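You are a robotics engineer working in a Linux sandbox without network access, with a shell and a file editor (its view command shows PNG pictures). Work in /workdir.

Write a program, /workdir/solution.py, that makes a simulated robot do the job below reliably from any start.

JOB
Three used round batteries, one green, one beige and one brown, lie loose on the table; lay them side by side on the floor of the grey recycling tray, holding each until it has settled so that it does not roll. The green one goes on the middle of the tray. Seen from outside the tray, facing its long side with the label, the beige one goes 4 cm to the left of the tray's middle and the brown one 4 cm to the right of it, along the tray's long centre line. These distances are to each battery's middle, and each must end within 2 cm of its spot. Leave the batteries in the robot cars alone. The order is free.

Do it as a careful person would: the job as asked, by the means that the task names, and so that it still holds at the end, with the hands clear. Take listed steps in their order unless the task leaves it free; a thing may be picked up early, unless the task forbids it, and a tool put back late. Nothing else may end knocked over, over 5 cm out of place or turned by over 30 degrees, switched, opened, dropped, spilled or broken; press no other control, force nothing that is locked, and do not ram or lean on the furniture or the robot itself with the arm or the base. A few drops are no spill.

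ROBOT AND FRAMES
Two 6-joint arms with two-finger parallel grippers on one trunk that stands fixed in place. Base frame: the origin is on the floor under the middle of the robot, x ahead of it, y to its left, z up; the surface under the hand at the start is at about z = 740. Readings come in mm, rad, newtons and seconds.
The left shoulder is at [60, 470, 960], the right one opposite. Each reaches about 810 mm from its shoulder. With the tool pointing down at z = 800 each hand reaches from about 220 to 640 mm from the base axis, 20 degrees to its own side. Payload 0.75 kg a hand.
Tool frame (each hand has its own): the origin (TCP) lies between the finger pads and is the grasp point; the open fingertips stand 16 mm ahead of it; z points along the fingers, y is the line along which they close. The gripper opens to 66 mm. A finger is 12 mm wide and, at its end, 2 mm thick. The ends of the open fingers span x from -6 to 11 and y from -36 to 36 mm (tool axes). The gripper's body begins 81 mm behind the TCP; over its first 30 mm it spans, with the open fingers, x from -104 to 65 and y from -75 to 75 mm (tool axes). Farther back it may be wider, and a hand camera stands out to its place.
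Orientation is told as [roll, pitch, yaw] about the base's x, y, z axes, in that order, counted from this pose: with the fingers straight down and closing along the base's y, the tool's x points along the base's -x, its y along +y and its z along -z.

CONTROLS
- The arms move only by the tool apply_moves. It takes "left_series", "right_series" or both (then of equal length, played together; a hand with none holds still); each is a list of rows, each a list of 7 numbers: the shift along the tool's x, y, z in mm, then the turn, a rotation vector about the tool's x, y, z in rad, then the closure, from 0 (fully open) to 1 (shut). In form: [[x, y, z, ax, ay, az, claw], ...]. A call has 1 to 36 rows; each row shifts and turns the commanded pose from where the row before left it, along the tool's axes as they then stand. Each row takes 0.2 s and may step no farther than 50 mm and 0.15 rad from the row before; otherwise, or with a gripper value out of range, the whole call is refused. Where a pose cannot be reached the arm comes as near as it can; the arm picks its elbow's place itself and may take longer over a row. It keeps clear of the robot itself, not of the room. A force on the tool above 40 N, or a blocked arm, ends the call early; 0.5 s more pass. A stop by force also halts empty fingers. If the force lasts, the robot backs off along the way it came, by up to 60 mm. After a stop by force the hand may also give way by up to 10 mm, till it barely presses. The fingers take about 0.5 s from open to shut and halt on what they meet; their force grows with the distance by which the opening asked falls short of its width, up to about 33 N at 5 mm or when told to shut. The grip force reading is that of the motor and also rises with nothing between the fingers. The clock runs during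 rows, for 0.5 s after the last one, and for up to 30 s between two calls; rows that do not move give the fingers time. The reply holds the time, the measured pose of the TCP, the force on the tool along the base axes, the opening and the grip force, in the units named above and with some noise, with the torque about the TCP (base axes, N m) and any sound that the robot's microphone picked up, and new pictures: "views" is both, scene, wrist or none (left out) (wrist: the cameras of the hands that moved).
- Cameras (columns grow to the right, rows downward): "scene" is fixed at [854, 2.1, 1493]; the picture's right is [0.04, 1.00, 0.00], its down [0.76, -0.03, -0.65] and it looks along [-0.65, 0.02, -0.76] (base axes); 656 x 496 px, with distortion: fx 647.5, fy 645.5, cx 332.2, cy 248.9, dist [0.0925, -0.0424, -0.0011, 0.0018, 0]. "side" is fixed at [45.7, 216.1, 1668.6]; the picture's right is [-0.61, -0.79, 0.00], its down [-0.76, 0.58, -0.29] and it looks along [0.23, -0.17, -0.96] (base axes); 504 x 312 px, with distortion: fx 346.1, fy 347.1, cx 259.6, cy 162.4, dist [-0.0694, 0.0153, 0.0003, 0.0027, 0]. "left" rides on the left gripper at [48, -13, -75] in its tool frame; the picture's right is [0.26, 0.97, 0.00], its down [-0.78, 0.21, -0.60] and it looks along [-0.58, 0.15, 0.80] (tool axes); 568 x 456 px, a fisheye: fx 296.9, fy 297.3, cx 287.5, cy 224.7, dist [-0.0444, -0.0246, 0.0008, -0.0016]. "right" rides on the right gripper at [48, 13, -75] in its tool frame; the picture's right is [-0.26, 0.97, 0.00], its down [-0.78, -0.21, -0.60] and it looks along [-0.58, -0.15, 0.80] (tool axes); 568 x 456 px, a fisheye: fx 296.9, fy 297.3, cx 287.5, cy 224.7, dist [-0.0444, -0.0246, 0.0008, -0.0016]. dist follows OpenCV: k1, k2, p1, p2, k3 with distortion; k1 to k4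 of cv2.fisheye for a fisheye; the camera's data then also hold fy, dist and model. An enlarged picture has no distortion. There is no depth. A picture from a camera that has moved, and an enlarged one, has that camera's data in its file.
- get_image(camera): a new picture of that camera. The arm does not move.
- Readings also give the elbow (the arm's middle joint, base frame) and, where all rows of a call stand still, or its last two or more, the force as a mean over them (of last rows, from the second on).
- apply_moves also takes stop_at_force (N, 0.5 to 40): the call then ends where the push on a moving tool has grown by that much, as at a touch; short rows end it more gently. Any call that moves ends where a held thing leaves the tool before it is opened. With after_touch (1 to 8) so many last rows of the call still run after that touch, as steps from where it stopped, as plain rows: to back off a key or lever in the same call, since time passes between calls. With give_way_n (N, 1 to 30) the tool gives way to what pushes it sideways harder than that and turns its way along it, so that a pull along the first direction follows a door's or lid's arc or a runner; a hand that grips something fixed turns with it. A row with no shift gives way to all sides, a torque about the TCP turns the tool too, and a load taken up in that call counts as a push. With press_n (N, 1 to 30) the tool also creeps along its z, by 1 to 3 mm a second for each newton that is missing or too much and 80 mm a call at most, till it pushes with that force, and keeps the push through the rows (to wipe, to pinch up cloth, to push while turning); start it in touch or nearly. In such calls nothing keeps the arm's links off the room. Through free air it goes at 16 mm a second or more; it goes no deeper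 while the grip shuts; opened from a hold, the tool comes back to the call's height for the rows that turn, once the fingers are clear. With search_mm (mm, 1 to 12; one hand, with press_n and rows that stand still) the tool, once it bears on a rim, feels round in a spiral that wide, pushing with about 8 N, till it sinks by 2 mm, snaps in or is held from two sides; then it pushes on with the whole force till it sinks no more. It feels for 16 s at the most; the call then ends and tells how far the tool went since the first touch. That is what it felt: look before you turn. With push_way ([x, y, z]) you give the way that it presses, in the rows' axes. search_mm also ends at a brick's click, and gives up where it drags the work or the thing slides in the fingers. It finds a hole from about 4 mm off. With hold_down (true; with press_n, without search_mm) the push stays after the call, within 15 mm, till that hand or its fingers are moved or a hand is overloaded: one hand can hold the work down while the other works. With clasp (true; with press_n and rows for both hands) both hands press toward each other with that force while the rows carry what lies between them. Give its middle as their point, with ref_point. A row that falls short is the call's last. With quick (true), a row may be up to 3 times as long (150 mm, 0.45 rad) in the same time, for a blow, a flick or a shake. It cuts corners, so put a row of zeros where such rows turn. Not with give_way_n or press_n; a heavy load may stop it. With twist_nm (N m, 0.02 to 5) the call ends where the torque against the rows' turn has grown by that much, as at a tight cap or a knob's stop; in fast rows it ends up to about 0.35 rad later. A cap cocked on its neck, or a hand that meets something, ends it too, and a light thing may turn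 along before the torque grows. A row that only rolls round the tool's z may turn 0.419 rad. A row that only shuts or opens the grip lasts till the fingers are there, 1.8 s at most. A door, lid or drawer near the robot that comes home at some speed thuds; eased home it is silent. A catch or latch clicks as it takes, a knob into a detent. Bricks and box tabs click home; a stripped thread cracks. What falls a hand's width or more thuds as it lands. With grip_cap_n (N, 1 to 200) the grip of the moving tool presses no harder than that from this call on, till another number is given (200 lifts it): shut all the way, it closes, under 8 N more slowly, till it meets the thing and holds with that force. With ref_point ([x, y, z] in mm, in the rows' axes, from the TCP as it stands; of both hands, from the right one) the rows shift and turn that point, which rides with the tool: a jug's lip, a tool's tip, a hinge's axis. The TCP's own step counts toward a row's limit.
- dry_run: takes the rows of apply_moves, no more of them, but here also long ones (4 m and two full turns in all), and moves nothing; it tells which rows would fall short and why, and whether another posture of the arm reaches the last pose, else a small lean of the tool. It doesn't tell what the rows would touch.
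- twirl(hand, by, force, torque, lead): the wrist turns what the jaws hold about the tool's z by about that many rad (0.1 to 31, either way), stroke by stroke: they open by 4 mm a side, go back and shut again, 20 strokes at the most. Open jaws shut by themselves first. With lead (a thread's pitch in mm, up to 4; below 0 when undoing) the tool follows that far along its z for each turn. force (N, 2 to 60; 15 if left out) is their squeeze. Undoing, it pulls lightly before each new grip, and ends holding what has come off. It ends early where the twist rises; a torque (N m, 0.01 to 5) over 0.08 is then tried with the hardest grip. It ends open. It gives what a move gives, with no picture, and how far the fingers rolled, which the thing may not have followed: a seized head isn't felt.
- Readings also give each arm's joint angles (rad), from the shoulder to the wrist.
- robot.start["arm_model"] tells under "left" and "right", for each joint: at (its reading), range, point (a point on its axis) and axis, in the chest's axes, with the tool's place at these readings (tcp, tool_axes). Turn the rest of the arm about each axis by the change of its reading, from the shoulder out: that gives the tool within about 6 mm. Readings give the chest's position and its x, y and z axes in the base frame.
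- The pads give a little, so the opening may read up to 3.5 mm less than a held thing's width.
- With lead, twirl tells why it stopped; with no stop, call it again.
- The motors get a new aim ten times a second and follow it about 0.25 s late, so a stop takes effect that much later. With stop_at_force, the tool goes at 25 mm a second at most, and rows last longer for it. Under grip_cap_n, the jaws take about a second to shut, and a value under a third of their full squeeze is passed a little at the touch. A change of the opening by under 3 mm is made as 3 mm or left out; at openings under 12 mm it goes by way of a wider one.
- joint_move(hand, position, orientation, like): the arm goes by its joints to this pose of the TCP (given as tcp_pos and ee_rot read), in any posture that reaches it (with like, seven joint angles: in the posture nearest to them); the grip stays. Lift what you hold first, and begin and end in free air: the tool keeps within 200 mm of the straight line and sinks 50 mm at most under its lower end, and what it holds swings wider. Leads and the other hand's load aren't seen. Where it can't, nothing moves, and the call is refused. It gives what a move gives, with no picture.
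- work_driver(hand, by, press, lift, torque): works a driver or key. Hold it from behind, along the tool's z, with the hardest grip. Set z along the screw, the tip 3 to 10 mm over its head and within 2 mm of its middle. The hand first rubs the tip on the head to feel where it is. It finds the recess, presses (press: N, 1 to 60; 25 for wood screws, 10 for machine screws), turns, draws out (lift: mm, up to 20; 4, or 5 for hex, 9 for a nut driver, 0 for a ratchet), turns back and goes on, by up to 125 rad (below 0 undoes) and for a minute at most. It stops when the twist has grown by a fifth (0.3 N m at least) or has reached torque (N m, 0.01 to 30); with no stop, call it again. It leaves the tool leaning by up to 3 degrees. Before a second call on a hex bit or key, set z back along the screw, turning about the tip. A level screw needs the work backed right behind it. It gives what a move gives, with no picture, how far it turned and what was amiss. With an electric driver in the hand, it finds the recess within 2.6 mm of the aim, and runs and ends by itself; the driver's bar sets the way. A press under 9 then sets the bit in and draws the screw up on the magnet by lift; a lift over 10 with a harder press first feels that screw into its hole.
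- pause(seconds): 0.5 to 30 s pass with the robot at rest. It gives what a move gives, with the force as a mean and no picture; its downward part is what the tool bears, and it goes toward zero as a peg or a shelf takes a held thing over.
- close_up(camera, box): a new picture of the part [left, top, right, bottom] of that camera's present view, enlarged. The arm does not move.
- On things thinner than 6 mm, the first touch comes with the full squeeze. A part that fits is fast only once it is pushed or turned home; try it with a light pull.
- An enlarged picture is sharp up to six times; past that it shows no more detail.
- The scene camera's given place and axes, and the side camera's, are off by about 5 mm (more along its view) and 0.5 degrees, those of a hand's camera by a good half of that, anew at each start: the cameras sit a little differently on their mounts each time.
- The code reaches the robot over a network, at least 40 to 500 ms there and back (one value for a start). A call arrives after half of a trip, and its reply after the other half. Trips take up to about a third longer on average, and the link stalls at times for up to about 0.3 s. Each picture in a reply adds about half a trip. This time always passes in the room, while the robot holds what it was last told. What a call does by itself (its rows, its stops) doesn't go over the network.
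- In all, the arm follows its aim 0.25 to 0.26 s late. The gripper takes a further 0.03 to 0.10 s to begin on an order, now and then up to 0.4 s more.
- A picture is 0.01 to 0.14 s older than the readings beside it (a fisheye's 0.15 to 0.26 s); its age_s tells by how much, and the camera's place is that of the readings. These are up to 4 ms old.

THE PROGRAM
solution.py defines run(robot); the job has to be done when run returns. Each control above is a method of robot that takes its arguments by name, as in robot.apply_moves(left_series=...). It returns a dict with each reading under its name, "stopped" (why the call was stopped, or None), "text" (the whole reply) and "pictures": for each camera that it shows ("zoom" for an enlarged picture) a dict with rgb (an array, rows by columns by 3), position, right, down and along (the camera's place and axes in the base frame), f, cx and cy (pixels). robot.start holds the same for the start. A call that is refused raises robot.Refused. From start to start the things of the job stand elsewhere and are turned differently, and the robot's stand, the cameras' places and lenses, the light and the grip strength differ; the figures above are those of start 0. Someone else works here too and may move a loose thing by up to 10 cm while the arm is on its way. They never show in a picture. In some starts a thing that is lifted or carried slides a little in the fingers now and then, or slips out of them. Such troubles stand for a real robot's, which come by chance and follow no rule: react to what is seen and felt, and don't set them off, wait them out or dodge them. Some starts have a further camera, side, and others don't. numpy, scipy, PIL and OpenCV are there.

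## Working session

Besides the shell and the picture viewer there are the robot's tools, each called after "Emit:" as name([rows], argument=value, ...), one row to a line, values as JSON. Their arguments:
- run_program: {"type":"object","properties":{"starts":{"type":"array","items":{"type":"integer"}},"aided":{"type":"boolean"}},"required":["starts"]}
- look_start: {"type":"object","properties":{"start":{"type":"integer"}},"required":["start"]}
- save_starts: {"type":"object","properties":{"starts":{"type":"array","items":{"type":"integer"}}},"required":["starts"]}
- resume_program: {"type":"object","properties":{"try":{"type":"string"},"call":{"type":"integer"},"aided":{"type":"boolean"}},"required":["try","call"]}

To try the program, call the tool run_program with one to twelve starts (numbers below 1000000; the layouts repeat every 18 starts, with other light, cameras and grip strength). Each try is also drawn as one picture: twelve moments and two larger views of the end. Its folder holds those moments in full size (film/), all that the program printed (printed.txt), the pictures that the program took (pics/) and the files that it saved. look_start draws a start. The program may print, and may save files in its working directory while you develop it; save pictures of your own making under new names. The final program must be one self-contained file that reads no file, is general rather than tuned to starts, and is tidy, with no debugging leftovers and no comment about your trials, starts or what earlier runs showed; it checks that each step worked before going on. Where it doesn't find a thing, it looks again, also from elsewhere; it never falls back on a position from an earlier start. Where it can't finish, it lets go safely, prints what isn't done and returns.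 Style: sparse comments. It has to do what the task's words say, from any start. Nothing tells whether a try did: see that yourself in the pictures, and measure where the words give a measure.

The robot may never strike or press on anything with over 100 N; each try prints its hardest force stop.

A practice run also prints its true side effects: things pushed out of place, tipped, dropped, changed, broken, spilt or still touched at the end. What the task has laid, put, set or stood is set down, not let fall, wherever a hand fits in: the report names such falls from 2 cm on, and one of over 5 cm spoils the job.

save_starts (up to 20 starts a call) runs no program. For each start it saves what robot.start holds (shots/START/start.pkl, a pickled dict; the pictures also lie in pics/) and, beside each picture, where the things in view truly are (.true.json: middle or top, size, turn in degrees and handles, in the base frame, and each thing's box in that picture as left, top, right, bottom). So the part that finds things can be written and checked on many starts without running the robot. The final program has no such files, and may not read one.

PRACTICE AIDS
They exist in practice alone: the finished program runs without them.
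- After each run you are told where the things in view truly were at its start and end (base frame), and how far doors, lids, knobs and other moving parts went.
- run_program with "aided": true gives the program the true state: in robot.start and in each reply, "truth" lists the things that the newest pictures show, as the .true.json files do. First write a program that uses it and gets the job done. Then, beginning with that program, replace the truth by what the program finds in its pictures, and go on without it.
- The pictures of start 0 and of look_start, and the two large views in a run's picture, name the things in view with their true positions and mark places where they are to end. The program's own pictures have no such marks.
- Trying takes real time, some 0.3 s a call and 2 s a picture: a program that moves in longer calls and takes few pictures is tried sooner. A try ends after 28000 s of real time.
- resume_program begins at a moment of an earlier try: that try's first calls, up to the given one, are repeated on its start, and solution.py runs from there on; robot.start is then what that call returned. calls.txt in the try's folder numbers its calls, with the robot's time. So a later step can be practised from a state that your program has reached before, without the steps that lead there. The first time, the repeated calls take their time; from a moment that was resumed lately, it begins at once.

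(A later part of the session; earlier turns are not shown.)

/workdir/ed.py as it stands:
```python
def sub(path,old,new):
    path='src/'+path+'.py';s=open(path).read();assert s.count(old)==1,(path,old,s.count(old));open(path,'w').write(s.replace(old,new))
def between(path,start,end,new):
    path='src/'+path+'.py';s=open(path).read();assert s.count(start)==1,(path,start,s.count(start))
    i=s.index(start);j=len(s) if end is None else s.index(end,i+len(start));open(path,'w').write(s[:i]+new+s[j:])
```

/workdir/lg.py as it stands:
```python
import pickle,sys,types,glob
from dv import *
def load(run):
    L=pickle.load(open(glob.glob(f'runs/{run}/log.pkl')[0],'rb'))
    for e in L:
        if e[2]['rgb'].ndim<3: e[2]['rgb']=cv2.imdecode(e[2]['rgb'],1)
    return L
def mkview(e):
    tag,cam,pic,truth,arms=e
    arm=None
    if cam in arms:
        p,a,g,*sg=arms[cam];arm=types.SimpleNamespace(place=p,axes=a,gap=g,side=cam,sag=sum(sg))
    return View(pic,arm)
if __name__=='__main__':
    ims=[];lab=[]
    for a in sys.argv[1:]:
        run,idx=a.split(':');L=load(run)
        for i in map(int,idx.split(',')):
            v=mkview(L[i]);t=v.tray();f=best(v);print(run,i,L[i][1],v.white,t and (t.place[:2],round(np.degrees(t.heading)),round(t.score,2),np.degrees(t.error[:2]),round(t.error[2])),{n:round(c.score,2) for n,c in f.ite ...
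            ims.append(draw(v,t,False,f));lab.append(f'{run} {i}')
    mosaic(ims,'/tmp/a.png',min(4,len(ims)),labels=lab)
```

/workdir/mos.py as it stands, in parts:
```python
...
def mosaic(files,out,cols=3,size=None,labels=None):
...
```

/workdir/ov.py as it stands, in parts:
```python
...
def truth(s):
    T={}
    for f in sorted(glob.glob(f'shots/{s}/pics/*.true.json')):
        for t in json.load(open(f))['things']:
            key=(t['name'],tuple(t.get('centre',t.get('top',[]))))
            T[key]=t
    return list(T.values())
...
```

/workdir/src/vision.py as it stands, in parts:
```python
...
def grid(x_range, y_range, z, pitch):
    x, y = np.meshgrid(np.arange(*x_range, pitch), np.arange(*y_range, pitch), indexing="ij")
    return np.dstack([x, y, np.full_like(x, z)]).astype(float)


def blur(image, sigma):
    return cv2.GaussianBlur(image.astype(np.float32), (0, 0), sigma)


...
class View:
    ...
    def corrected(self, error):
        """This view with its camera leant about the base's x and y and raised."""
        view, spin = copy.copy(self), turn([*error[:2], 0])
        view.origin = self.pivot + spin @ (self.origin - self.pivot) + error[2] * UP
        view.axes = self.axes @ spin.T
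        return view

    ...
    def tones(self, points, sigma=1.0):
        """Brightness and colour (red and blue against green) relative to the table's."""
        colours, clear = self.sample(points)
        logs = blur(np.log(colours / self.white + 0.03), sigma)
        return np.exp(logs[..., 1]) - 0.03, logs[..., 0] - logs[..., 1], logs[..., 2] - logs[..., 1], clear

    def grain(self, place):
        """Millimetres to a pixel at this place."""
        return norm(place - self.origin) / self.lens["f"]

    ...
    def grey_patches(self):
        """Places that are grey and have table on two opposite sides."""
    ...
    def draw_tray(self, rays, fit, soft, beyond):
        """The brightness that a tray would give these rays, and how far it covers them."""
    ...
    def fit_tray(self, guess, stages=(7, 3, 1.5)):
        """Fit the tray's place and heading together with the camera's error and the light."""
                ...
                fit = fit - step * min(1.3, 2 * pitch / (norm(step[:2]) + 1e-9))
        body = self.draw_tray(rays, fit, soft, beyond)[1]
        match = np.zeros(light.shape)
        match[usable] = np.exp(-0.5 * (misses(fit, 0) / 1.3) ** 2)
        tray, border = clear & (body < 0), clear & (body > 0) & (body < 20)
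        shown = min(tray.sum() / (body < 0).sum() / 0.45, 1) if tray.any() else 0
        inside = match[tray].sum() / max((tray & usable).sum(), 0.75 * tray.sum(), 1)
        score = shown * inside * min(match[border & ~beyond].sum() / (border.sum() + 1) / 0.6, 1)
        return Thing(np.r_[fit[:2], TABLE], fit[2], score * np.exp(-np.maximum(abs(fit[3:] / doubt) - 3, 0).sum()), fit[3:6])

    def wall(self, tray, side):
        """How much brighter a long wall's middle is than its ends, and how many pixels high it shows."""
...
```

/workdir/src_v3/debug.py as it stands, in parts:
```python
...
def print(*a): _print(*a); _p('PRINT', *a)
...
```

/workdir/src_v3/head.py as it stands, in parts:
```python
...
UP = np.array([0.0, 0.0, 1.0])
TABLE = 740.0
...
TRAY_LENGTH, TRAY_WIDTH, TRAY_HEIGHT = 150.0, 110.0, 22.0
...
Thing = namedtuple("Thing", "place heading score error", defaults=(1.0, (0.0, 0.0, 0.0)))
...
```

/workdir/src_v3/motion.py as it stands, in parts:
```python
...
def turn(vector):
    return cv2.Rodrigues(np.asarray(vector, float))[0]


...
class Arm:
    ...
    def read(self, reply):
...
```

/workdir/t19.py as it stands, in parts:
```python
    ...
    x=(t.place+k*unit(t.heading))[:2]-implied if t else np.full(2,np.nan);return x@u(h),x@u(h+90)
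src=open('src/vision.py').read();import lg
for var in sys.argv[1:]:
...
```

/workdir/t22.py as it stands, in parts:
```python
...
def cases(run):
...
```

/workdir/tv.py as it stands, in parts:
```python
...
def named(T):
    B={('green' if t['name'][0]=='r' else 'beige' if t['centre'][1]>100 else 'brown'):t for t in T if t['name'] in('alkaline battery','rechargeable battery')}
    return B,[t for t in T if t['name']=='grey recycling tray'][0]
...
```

View /tmp/a.png

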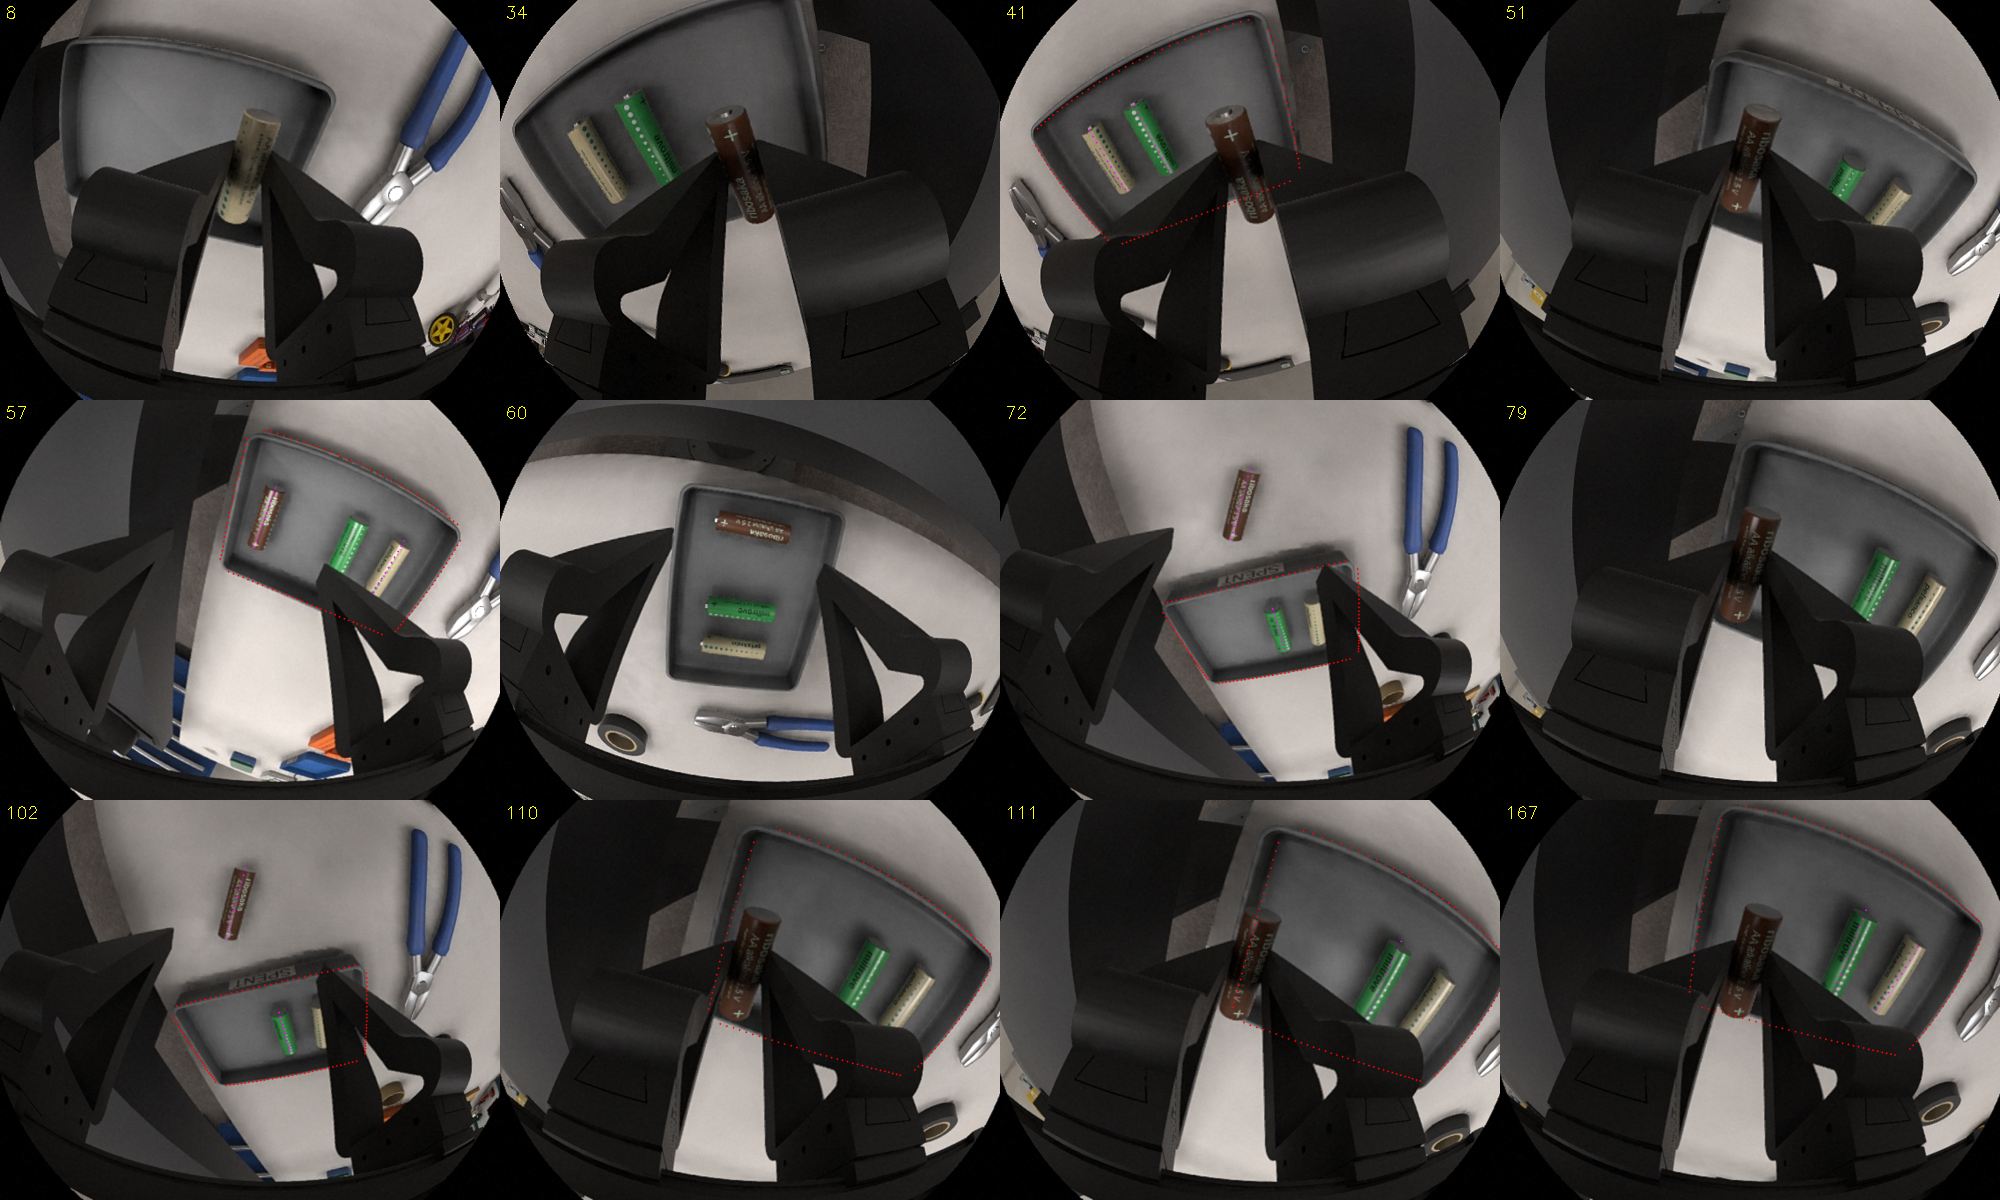

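```bash
cd /workdir; export OMP_NUM_THREADS=1 OPENBLAS_NUM_THREADS=1; cat > t23.py <<'E'
from t22 import *
import lg
src=open('src/vision.py').read()
src=src.replace("        return Thing(np.r_[fit[:2], TABLE], fit[2], score","        self.dbg=locals()\n        return Thing(np.r_[fit[:2], TABLE], fit[2], score")
g=dict(globals());exec(src,g);lg.View=g['View']
ims=[];lab=[]
for a in sys.argv[1:]:
    run,sel=a.split(':')
    for c in cases(run):
        if str(c[1]) in sel.split(','):
            v=lg.mkview(c[2]);t=v.fit_tray(v.fit_tray(c[3],stages=(7,)));d=types.SimpleNamespace(**v.dbg)
            print(c[1],t.place[:2],'shown %.2f inside %.2f border %.2f gain %.2f'%(d.shown,d.inside,d.match[d.border&~d.beyond].sum()/d.border.sum(),d.fit[6]),np.r_[np.degrees(t.error[:2]),t.error[2]],'%.2f'%t.score)
            m=v.draw_tray(d.rays,d.fit,d.soft,d.beyond)[0]*np.exp(d.fit[6])
            im=np.hstack([np.dstack([d.light*d.clear,d.light*d.clear,d.light*d.usable]),np.dstack([m]*3),np.dstack([d.match]*3)])
            ims.append(cv2.resize(np.clip(im*230,0,255).astype(np.uint8),None,fx=1.8,fy=1.8));lab.append(str(c[1]))
mosaic(ims,'/tmp/a.png',3,labels=lab)
E
python t23.py 021_start118:8,34,51,60,79,110,111,114,117,120,41,167
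```

```text
8 [267.1  59. ] shown 1.00 inside 0.80 border 0.30 gain -0.13 [-0.4  1.7  2.8] 0.39
34 [272.9  72.2] shown 1.00 inside 0.65 border 0.49 gain -0.08 [ 0.7 -0.1 -0.1] 0.53
41 [271.3  71.1] shown 1.00 inside 0.66 border 0.59 gain -0.04 [-0.9  0.5 -0.8] 0.65
51 [273.  156.8] shown 0.90 inside 0.63 border 0.12 gain 0.04 [0.6 0.1 0.8] 0.12
60 [283.3  55.3] shown 1.00 inside 0.73 border 0.45 gain -0.11 [-0.3 -2.2  6.3] 0.54
79 [273.3  53.8] shown 1.00 inside 0.71 border 0.49 gain -0.22 [ 0.4 -2.   2.7] 0.58
110 [287.8  49.3] shown 1.00 inside 0.77 border 0.55 gain -0.21 [ 0.5 -3.7  3.7] 0.71
111 [292.7  48.8] shown 1.00 inside 0.62 border 0.43 gain -0.23 [-0.6 -0.8  2.2] 0.44
114 [225.1  10.6] shown 0.00 inside 0.00 border 0.93 gain 0.12 [-0. -0.  0.] 0.00
117 [221.3  38.9] shown 0.00 inside 0.00 border nan gain 0.00 [0. 0. 0.] 0.00
120 [259.7  69.3] shown 0.00 inside 0.11 border 0.85 gain 0.10 [-0.1 -0.1  0. ] 0.00
167 [284.  49.] shown 1.00 inside 0.75 border 0.55 gain -0.21 [ 0.5 -3.1  3. ] 0.69/workdir/t23.py:12: RuntimeWarning: invalid value encountered in scalar divide
  print(c[1],t.place[:2],'shown %.2f inside %.2f border %.2f gain %.2f'%(d.shown,d.inside,d.match[d.border&~d.beyond].sum()/d.border.sum(),d.fit[6]),np.r_[np.degrees(t.error[:2]),t.error[2]],'%.2f'%t.score)
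```

View /tmp/a.png

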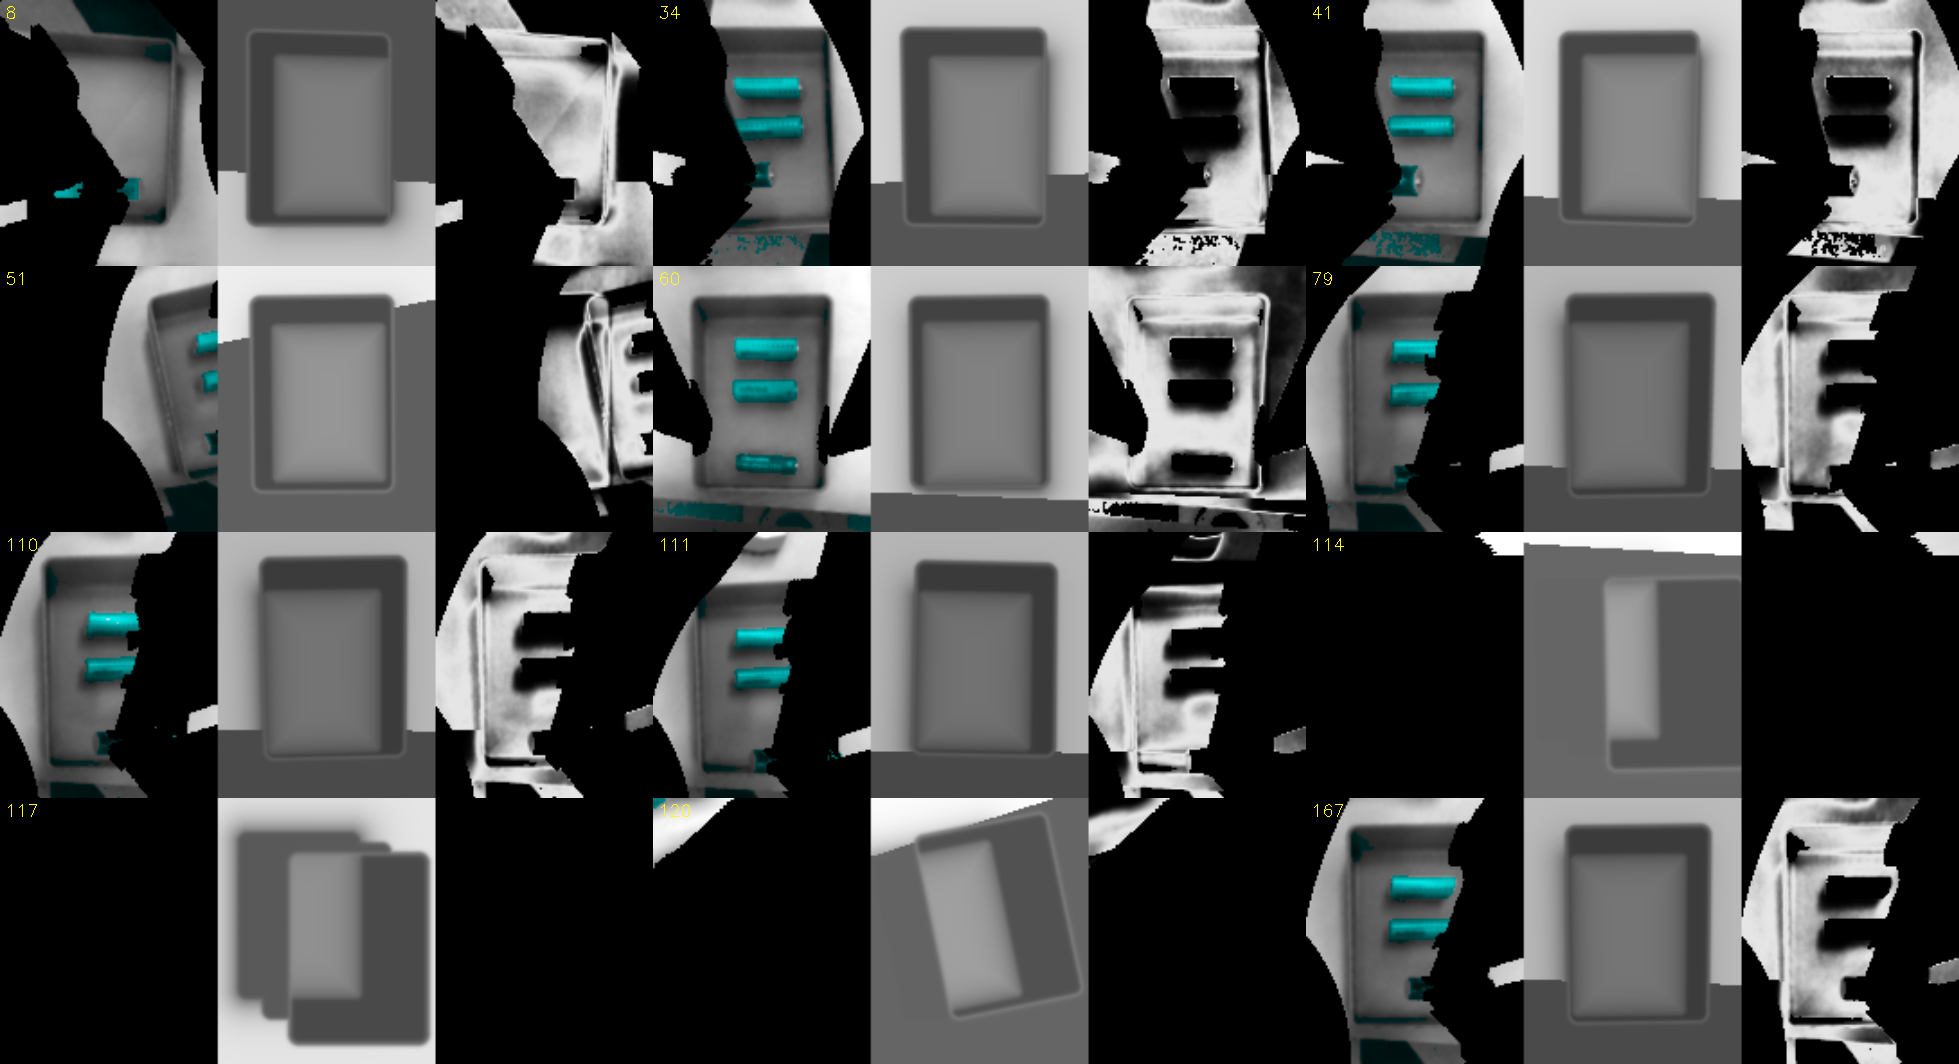

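```bash
cd /workdir; export OMP_NUM_THREADS=1 OPENBLAS_NUM_THREADS=1; python - <<'E'
from ed import *
between('vision','    def draw_tray(self','    def wall(self','''    def draw_tray(self, rays, fit, soft, beyond=False):
        """The brightness that a tray would give these rays, and how far they pass outside it."""
        view = self.corrected(fit[3:6])
        frame = turn(UP * fit[2])
        origin, sights = (view.origin - [*fit[:2], TABLE]) @ frame, rays @ view.axes @ frame
        slopes = sights[..., :2] / np.minimum(sights[..., 2:], -1e-3)

        def outside(height):
            past = abs(origin[:2] + slopes * (height - origin[2])) - [TRAY_LENGTH / 2 - 9, TRAY_WIDTH / 2 - 9]
            x, y = past[..., 0], past[..., 1]
            return np.hypot(np.maximum(x, 0), np.maximum(y, 0)) + np.minimum(np.maximum(x, y), 0) - 8

        def paint(below, distance, shade):
            return below + (shade - below) * (0.5 - 0.5 * np.tanh(distance / soft))

        rim, base, floor = outside(TRAY_HEIGHT), outside(0), outside(2) + 2
        body = np.minimum(np.minimum(rim, base), outside(TRAY_HEIGHT / 2))
        ground = np.where(beyond, 0.4, 1 - 0.52 * np.exp(-np.maximum(base, 0) / 12))
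        light = paint(paint(ground, body, 0.39), rim, 0.55)
        inner = paint(0.32, floor, 0.63 - 0.22 * np.exp(np.minimum(floor, 0) / 10))
        return paint(light, rim + 2, inner), body

    def fit_tray(self, guess, stages=(7, 3, 1.5)):
        """Fit the tray's place and heading together with the camera's error and the light's level and slope."""
        doubt = np.r_[[0.001, 0.001, 2] if self.arm is None else [0.05, 0.05, 4], 0.3, [0.03 if self.arm is None else 0.1] * 2]
        prior = np.r_[1e-3, 1e-3, 1, doubt ** -2]
        fit = np.r_[guess.place[:2], guess.heading, np.zeros(6)]
        nudges = np.diag([0.3, 0.3, 0.003, 0.001, 0.001, 0.3, 0.01, 0.01, 0.01])
        for pitch in stages:
            view = self.corrected(fit[3:6])
            window = grid((-110, 111), (-90, 91), TRAY_HEIGHT / 2, pitch) @ turn(UP * fit[2]).T
            points = window + [*fit[:2], TABLE]
            light, red, blue, clear = view.tones(points, 0.6)
            usable = clear & (np.hypot(red + 0.015, blue - 0.015) < 0.085) & (light > 0.17)
            rays = (points - view.origin) @ view.axes.T
            soft = np.hypot(0.8 * pitch, self.grain(guess.place))
            # The tray may overhang the table's near edge.
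            table = points[usable & (light > 0.62) & (self.draw_tray(rays, fit, soft)[1] > 0), 0]
            beyond = points[..., 0] < (np.percentile(table, 0.5) if table.size else 0)

            def misses(fit, sharpen=0.7 if pitch < 2 else 0.0):
                drawn = self.draw_tray(rays, fit, soft, beyond)[0] * np.exp(fit[6] + window[..., :2] @ fit[7:] / 100)
                miss = usable * (np.minimum(drawn, 255 / self.white[1]) - light) / 0.08
                # Edges count for more than soft shadows.
                return miss[usable] - sharpen * blur(miss, 4)[usable] / blur(usable, 4)[usable]

            for _ in range(8):
                miss = misses(fit)
                slopes = np.array([(misses(fit + nudge) - miss) / nudge.sum() for nudge in nudges])
                weighted = slopes / (1 + miss ** 2 / pitch) ** 2 * (pitch / 12) ** 2
                step = np.linalg.solve(weighted @ slopes.T + np.diag(prior), weighted @ miss + prior * np.r_[0, 0, 0, fit[3:]])
                fit = fit - step * min(1.3, 2 * pitch / (norm(step[:2]) + 1e-9))
        body = self.draw_tray(rays, fit, soft)[1]
        match = np.zeros(light.shape)
        match[usable] = np.exp(-0.5 * (misses(fit, 0) / 1.3) ** 2)
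        tray, border = clear & (body < 0), clear & (body > 0) & (body < 20)
        shown = min(tray.sum() / (body < 0).sum() / 0.45, 1) if tray.any() else 0
        inside = match[tray].sum() / max((tray & usable).sum(), 0.75 * tray.sum(), 1)
        around = match[border & ~beyond].sum() / max((border & ~beyond).sum(), 0.75 * border.sum(), 1)
        score = shown * inside * min(around / 0.6, 1) * np.exp(-np.maximum(abs(fit[3:] / doubt) - 3, 0).sum())
        return Thing(np.r_[fit[:2], TABLE], fit[2], score, fit[3:6])

''')
E
python t22.py 021_start118:8,34,41,51,57,60,72,79,102,110,111,167
```

```text
021_start118 8 left gap13 old [265.9  61.5] 180d s0.66     new [266.6  60.3] 2 s0.81 [-0.   2.1  3.7] 
021_start118 9 left gap13 old [266.9  61. ] 180d s0.69     new [267.3  57.6] 181 s0.81 [-0.9  1.5  3.9] 
021_start118 10 left gap66 old [267.2  54.2] 181d s0.83     new [266.7  54.3] 181 s0.85 [-2.3  1.8  3.3] beige[-37.9   5.3]
021_start118 11 left gap66 old [267.2  54.2] 181d s0.83     new [266.9  54.9] 181 s0.85 [-2.   1.8  3.5] beige[-38.    5.1]
021_start118 21 right gap13 old [271.7  74.9] 181d s0.65     new [271.7  74.8] 181 s0.66 [ 0.9  0.2 -2. ] 
021_start118 22 right gap13 old [271.7  70.5] 180d s0.68     new [271.2  71. ] 179 s0.69 [-1.  -0.2 -2.2] 
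021_start118 23 right gap66 old [273.   80.3] 181d s0.82     new [270.8  80.1] 180 s0.82 [ 2.5 -0.4 -1.3] green[-5.2  4.8] beige[-39.1   5.3]
021_start118 24 right gap66 old [273.2  80.4] 181d s0.82     new [270.8  79.1] 180 s0.81 [ 2.1 -0.2 -1.5] green[-5.3  4.6] beige[-39.    4.6]
021_start118 34 right gap13 old None                         new [272.6  71.6] 177 s0.65 [ 0.4  0.1 -0.1] green[-6.2  4.4] beige[-41.5   2.4]
021_start118 37 right gap13 old None                         new [270.6  69.1] 179 s0.69 [-1.   0.2 -1.4] green[-6.4  3.1] beige[-41.1   2.2]
021_start118 40 right gap13 old [268.5  69.3] 180d s0.63     new [270.3  69.5] 180 s0.71 [-1.4  0.2 -1.2] green[-6.3  3.8] beige[-40.2   3.7]
021_start118 41 right gap13 old [264.4  74.1] 179d s0.61     new [270.9  70.4] 180 s0.68 [-1.3  0.6 -1. ] green[-6.6  4.6] beige[-40.5   4.9]
021_start118 42 right gap13 old [272.8  69.5] 180d s0.67     new [271.3  69.1] 180 s0.69 [-1.6  0.3 -0.8] green[-6.3  4.5] beige[-40.4   4.8]
021_start118 43 right gap13 old [266.6  73.7] 180d s0.62     new [271.1  72.2] 179 s0.69 [-0.7  0.2 -1.4] green[-6.4  5.5] beige[-40.5   5.7]
021_start118 51 left gap13 old None                         new [269.1  56. ] 180 s0.81 [ 0.3 -1.6  2.3] 
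021_start118 54 left gap13 old [259.1  59.2] 179d s0.60     new [270.1  57. ] 179 s0.83 [ 0.5 -1.6  2.5] 
021_start118 55 left gap13 old [259.2  58.3] 180d s0.59     new [270.9  57.7] 180 s0.81 [ 1.3 -2.   1.7] green[-4.5  6.6] beige[-39.6   7.4]
021_start118 56 left gap66 old [263.4  54.8] 179d s0.67     new [272.4  56.7] 180 s0.77 [ 0.2 -0.8  2.5] brown[50.8  8.6]
021_start118 57 left gap66 old [270.7  55.7] 180d s0.71     new [274.6  56.9] 180 s0.79 [ 0.5 -1.5  3. ] brown[51.7  8.8]
021_start118 60 left gap66 old None                         new [286.1  57.9] 182 s0.73 [ 0.4 -2.8  6.9] green[-6.6  2.8] brown[55.2  4.4] beige[-43.8   2.8]
021_start118 61 left gap66 old [286.   57.7] 182d s0.59     new [286.   58.1] 182 s0.74 [ 0.5 -2.7  6.9] green[-6.6  3. ] brown[55.2  4.7] beige[-43.8   2.5]
021_start118 62 left gap66 old [285.5  57.8] 182d s0.59     new [286.   58.5] 182 s0.74 [ 0.6 -2.6  7. ] green[-6.7  2.8] brown[55.2  4.7] beige[-43.9   2.5]
021_start118 68 left gap66 old [265.2  64.2] 177d s0.62     new [270.4  57.8] 181 s0.84 [-2.   0.3  1.3] 
021_start118 69 left gap66 old [265.6  63.8] 178d s0.64     new [270.7  57.6] 181 s0.84 [-2.   0.3  1.4] 
021_start118 72 left gap66 old [257.   60.4] 179d s0.68     new [265.7  59.2] 182 s0.82 [-0.4  1.2  3.2] green[-8.1  8.6]
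021_start118 73 left gap66 old [260.1  60.2] 179d s0.72     new [265.1  59.3] 182 s0.82 [-0.5  1.4  3. ] green[-8.6  8.5]
021_start118 79 left gap13 old [262.5  53.7] 181d s0.58     new [272.   53.8] 181 s0.72 [ 0.4 -1.8  2.1] 
021_start118 80 left gap13 old None                         new [273.6  52.8] 182 s0.72 [ 0.5 -1.7  2.2] 
021_start118 83 left gap13 old [264.   51.9] 182d s0.64     new [274.6  52.7] 182 s0.76 [ 0.4 -2.   1.7] green[-8.2  1.7] beige[-44.3   6.5]
021_start118 84 left gap66 old [284.4  48.1] 182d s0.76     new [284.3  48.1] 181 s0.76 [-1.1 -2.6  4.1] brown[56.   9.4] beige[-39.4   5.3]
021_start118 85 left gap66 old [284.6  48.2] 181d s0.77     new [284.5  48.1] 181 s0.77 [-1.  -2.7  4. ] brown[56.1  9.6] beige[-39.2   5.2]
021_start118 88 left gap66 old [293.7  53.4] 182d s0.64     new [293.2  54.3] 182 s0.75 [ 0.7 -2.4  7.2] green[-3.2  3.2] brown[58.1  8.7] beige[-40.1   2.6]
021_start118 89 left gap66 old [293.8  53.7] 182d s0.63     new [293.4  54.3] 182 s0.74 [ 0.6 -2.5  7.2] green[-3.   3.5] brown[58.2  8.6] beige[-40.    2.5]
021_start118 95 left gap66 old [277.6  54.5] 181d s0.76     new [278.8  53.2] 181 s0.83 [-2.3 -1.   1.7] 
021_start118 96 left gap66 old [282.5  51.6] 182d s0.85     new [278.7  53. ] 181 s0.83 [-2.3 -0.9  1.7] 
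021_start118 97 left gap66 old [284.5  51.8] 184d s0.82     new [278.7  52.8] 182 s0.84 [-2.4 -0.6  2. ] 
021_start118 98 left gap66 old [283.3  51.3] 183d s0.86     new [279.4  52.6] 182 s0.84 [-2.3 -0.7  2.1] 
021_start118 99 left gap66 old [283.8  50.4] 183d s0.87     new [280.8  52.2] 182 s0.85 [-2.5 -1.   3. ] 
021_start118 102 left gap66 old [254.2  55.2] 180d s0.62     new [270.   55.1] 183 s0.80 [-0.5  1.8  2.7] green[-5.8  9. ]
021_start118 103 left gap66 old [256.5  55.4] 180d s0.63     new [270.   55.5] 183 s0.82 [-0.4  1.9  3. ] green[-5.7  9.1]
021_start118 109 left gap13 old [270.3  50.5] 183d s0.60     new [281.5  51.2] 182 s0.74 [-0.1 -2.2  3.3] 
021_start118 110 left gap13 old [261.6  49. ] 181d s0.60     new [282.1  49.3] 182 s0.76 [ 0.6 -2.4  2.4] 
021_start118 111 left gap13 old None                         new [282.1  49.4] 182 s0.75 [ 0.1 -2.1  3.6] 
021_start118 114 left gap13 old None                         new None
021_start118 117 left gap13 old None                         new None
021_start118 120 left gap13 old None                         new None
021_start118 158 left gap66 old [277.4  47. ] 181d s0.76     new [280.4  48.5] 181 s0.79 [-1.  -0.4  7.2] green[-5.4  4.3] beige[-39.6   5.3]
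021_start118 159 left gap66 old [277.5  46.8] 181d s0.76     new [280.5  48.8] 181 s0.79 [-0.8 -0.3  7.2] green[-5.4  4.4] beige[-39.5   5.3]
021_start118 167 left gap13 old [282.   48.6] 182d s0.72     new [283.6  49. ] 182 s0.76 [ 0.5 -2.8  3.2] green[-3.2  1.5] beige[-39.7   7.8]
021_start118 168 left gap66 old [287.8  45.4] 182d s0.81     new [287.3  45.5] 182 s0.82 [-1.2 -2.4  3.9] green[-2.7  5.4] brown[39.6  6.6] beige[-37.8   6.6]
021_start118 169 left gap66 old [287.9  45.6] 182d s0.81     new [287.8  45.5] 182 s0.82 [-1.2 -2.5  3.8] green[-2.8  5.7] brown[39.5  6.2] beige[-37.6   6. ]
```

View /tmp/a.png

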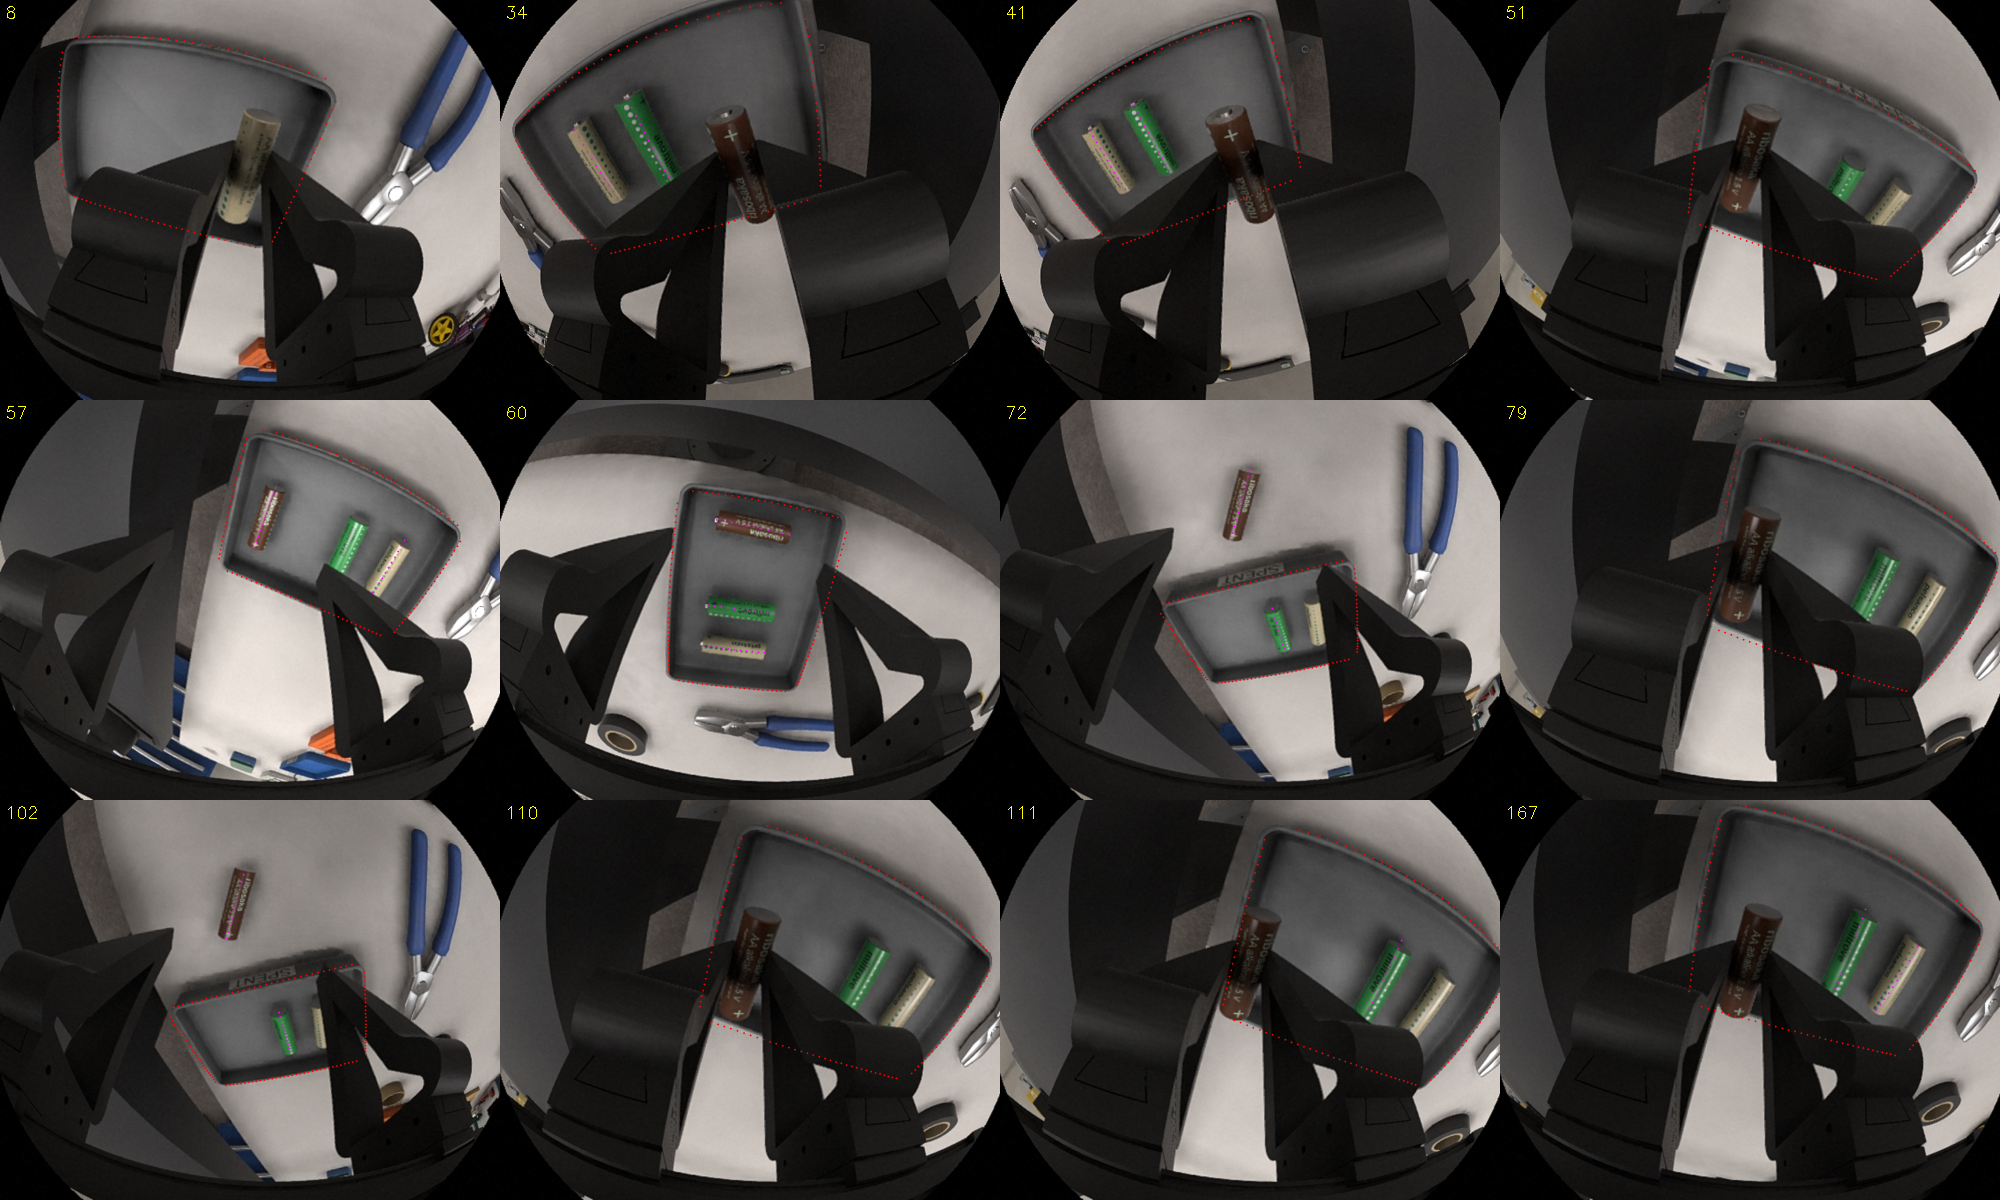

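```bash
cd /workdir; export OMP_NUM_THREADS=1 OPENBLAS_NUM_THREADS=1; sed -i 's/Pool(8)/Pool(2)/' t17.py; time python t17.py ''; python t19.py ''; cp src/vision.py /tmp/vnew.py; cp src_v3/vision.py src/vision.py; python t17.py ''; python t19.py ''; cp /tmp/vnew.py src/vision.py
```

```text
 carry n30 lost0 mean [1.8 0.7] sd [2.5 2.9] max 8.4 score 0.79 min 0.61 dz 0.4
 hover n39 lost0 mean [1.3 0.1] sd [1.2 0.9] max 4.5 score 0.81 min 0.71 dz 0.5
    [('3', 43, (7.4), (4.0)), ('16', 20, (6.3), (5.4)), ('16', 19, (4.6), (6.1)), ('6', 26, (-0.7), (7.0))]
 30 mean [-0.4 -0.1] sd [3.3 3.2] worst [ 7.4  7.8  8.5  8.6 10.6]
 carry n30 lost0 mean [0.9 0.1] sd [3.2 3.8] max 11.7 score 0.77 min 0.59 dz 0.0
 hover n39 lost0 mean [1.4 0.1] sd [1.3 1. ] max 4.4 score 0.81 min 0.72 dz 0.5
    [('5', 20, (-7.7), (-8.8)), ('16', 20, (6.3), (5.4)), ('16', 19, (4.6), (6.1)), ('7', 34, (1.0), (-7.3))]
 30 mean [-0.1 -0.1] sd [3.8 3.2] worst [ 7.6  8.4  9.   9.  11.1]
real	0m54.949s
user	1m40.761s
sys	0m1.599s
```

```bash
cd /workdir; export OMP_NUM_THREADS=1 OPENBLAS_NUM_THREADS=1; cat > t24.py <<'E'
# true and false tray scores in every logged fixed view
from lg import *
from multiprocessing import Pool
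def fits(v):
    starts=[Thing(p,w) for p in v.grey_patches() for w in np.arange(4)*np.pi/4]
    rough=sorted((v.fit_tray(s,stages=(7,)) for s in starts),key=lambda f:-f.score)
    return rough
def one(a):
    run,i,e,c=a;v=mkview(e);R=fits(v)
    near=[v.fit_tray(f) for f in [f for f in R if norm(f.place[:2]-c)<50][:2]];far=[v.fit_tray(f) for f in [f for f in R if norm(f.place[:2]-c)>=50][:2]]
    near=[f for f in near+far if norm(f.place[:2]-c)<45];far=[f for f in far if norm(f.place[:2]-c)>=45]
    b=max(far,key=lambda f:f.score,default=None)
    return run,i,e[1],max([f.score for f in near],default=0),b.score if b else 0,b and b.place[:2]
A=[]
for run in sorted(glob.glob('runs/019*')+glob.glob('runs/021*')):
    run=run[5:];s=int(run.split('start')[1]);c=np.array(named(truth(s%18))[1]['centre'][:2]);L=load(run)
    k=[i for i,e in enumerate(L) if e[1] in('scene','side')]
    if s!=118: k=k[:2]+k[-2:]
    else: k=k[:34]
    A+=[(run,i,L[i],c) for i in k]
with Pool(2) as p: R=p.map(one,A)
print('true low',[(r[0],r[1],r[2],round(float(r[3]),2)) for r in sorted(R,key=lambda r:r[3])[:22]])
print('false high');[print(r[:3],round(r[4],2),r[5]) for r in sorted(R,key=lambda r:-r[4])[:12]]
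E
time python t24.py
```

```text
true low [('021_start118', 36, 'side', 0.0), ('021_start118', 39, 'side', 0.0), ('021_start118', 82, 'side', 0.0), ('021_start118', 113, 'side', 0.0), ('021_start118', 53, 'side', 0.24), ('021_start118', 112, 'scene', 0.65), ('021_start118', 81, 'scene', 0.66), ('021_start118', 35, 'scene', 0.67), ('021_start118', 52, 'scene', 0.7), ('021_start110', 34, 'scene', 0.7), ('021_start118', 38, 'scene', 0.72), ('019_start4', 54, 'scene', 0.72), ('021_start116', 65, 'side', 0.73), ('021_start116', 64, 'scene', 0.73), ('019_start4', 55, 'side', 0.74), ('021_start119', 46, 'side', 0.75), ('019_start17', 36, 'scene', 0.75), ('019_start1', 60, 'side', 0.76), ('019_start3', 47, 'scene', 0.76), ('021_start121', 40, 'side', 0.76), ('021_start122', 40, 'scene', 0.76), ('021_start118', 59, 'side', 0.76)]
false high
('021_start118', 113, 'side') 0.62 [265.7 350.9]
('021_start116', 1, 'side') 0.46 [387.3 173.9]
('019_start12', 0, 'scene') 0.45 [372.5  71. ]
('021_start116', 0, 'scene') 0.42 [391.7 176.1]
('019_start7', 49, 'scene') 0.41 [419.1  52.2]
('021_start122', 1, 'side') 0.36 [277.8 -34.7]
('021_start118', 13, 'side') 0.35 [326.3  78.7]
('019_start16', 0, 'scene') 0.34 [460. 129.]
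('019_start6', 42, 'scene') 0.34 [288.9 144.4]
('019_start5', 1, 'side') 0.34 [400.4  32.7]
('019_start15', 0, 'scene') 0.33 [339.8 171.7]
('019_start17', 0, 'scene') 0.31 [397.9   8.8]
real	1m15.427s
user	2m21.029s
sys	0m0.565s
```

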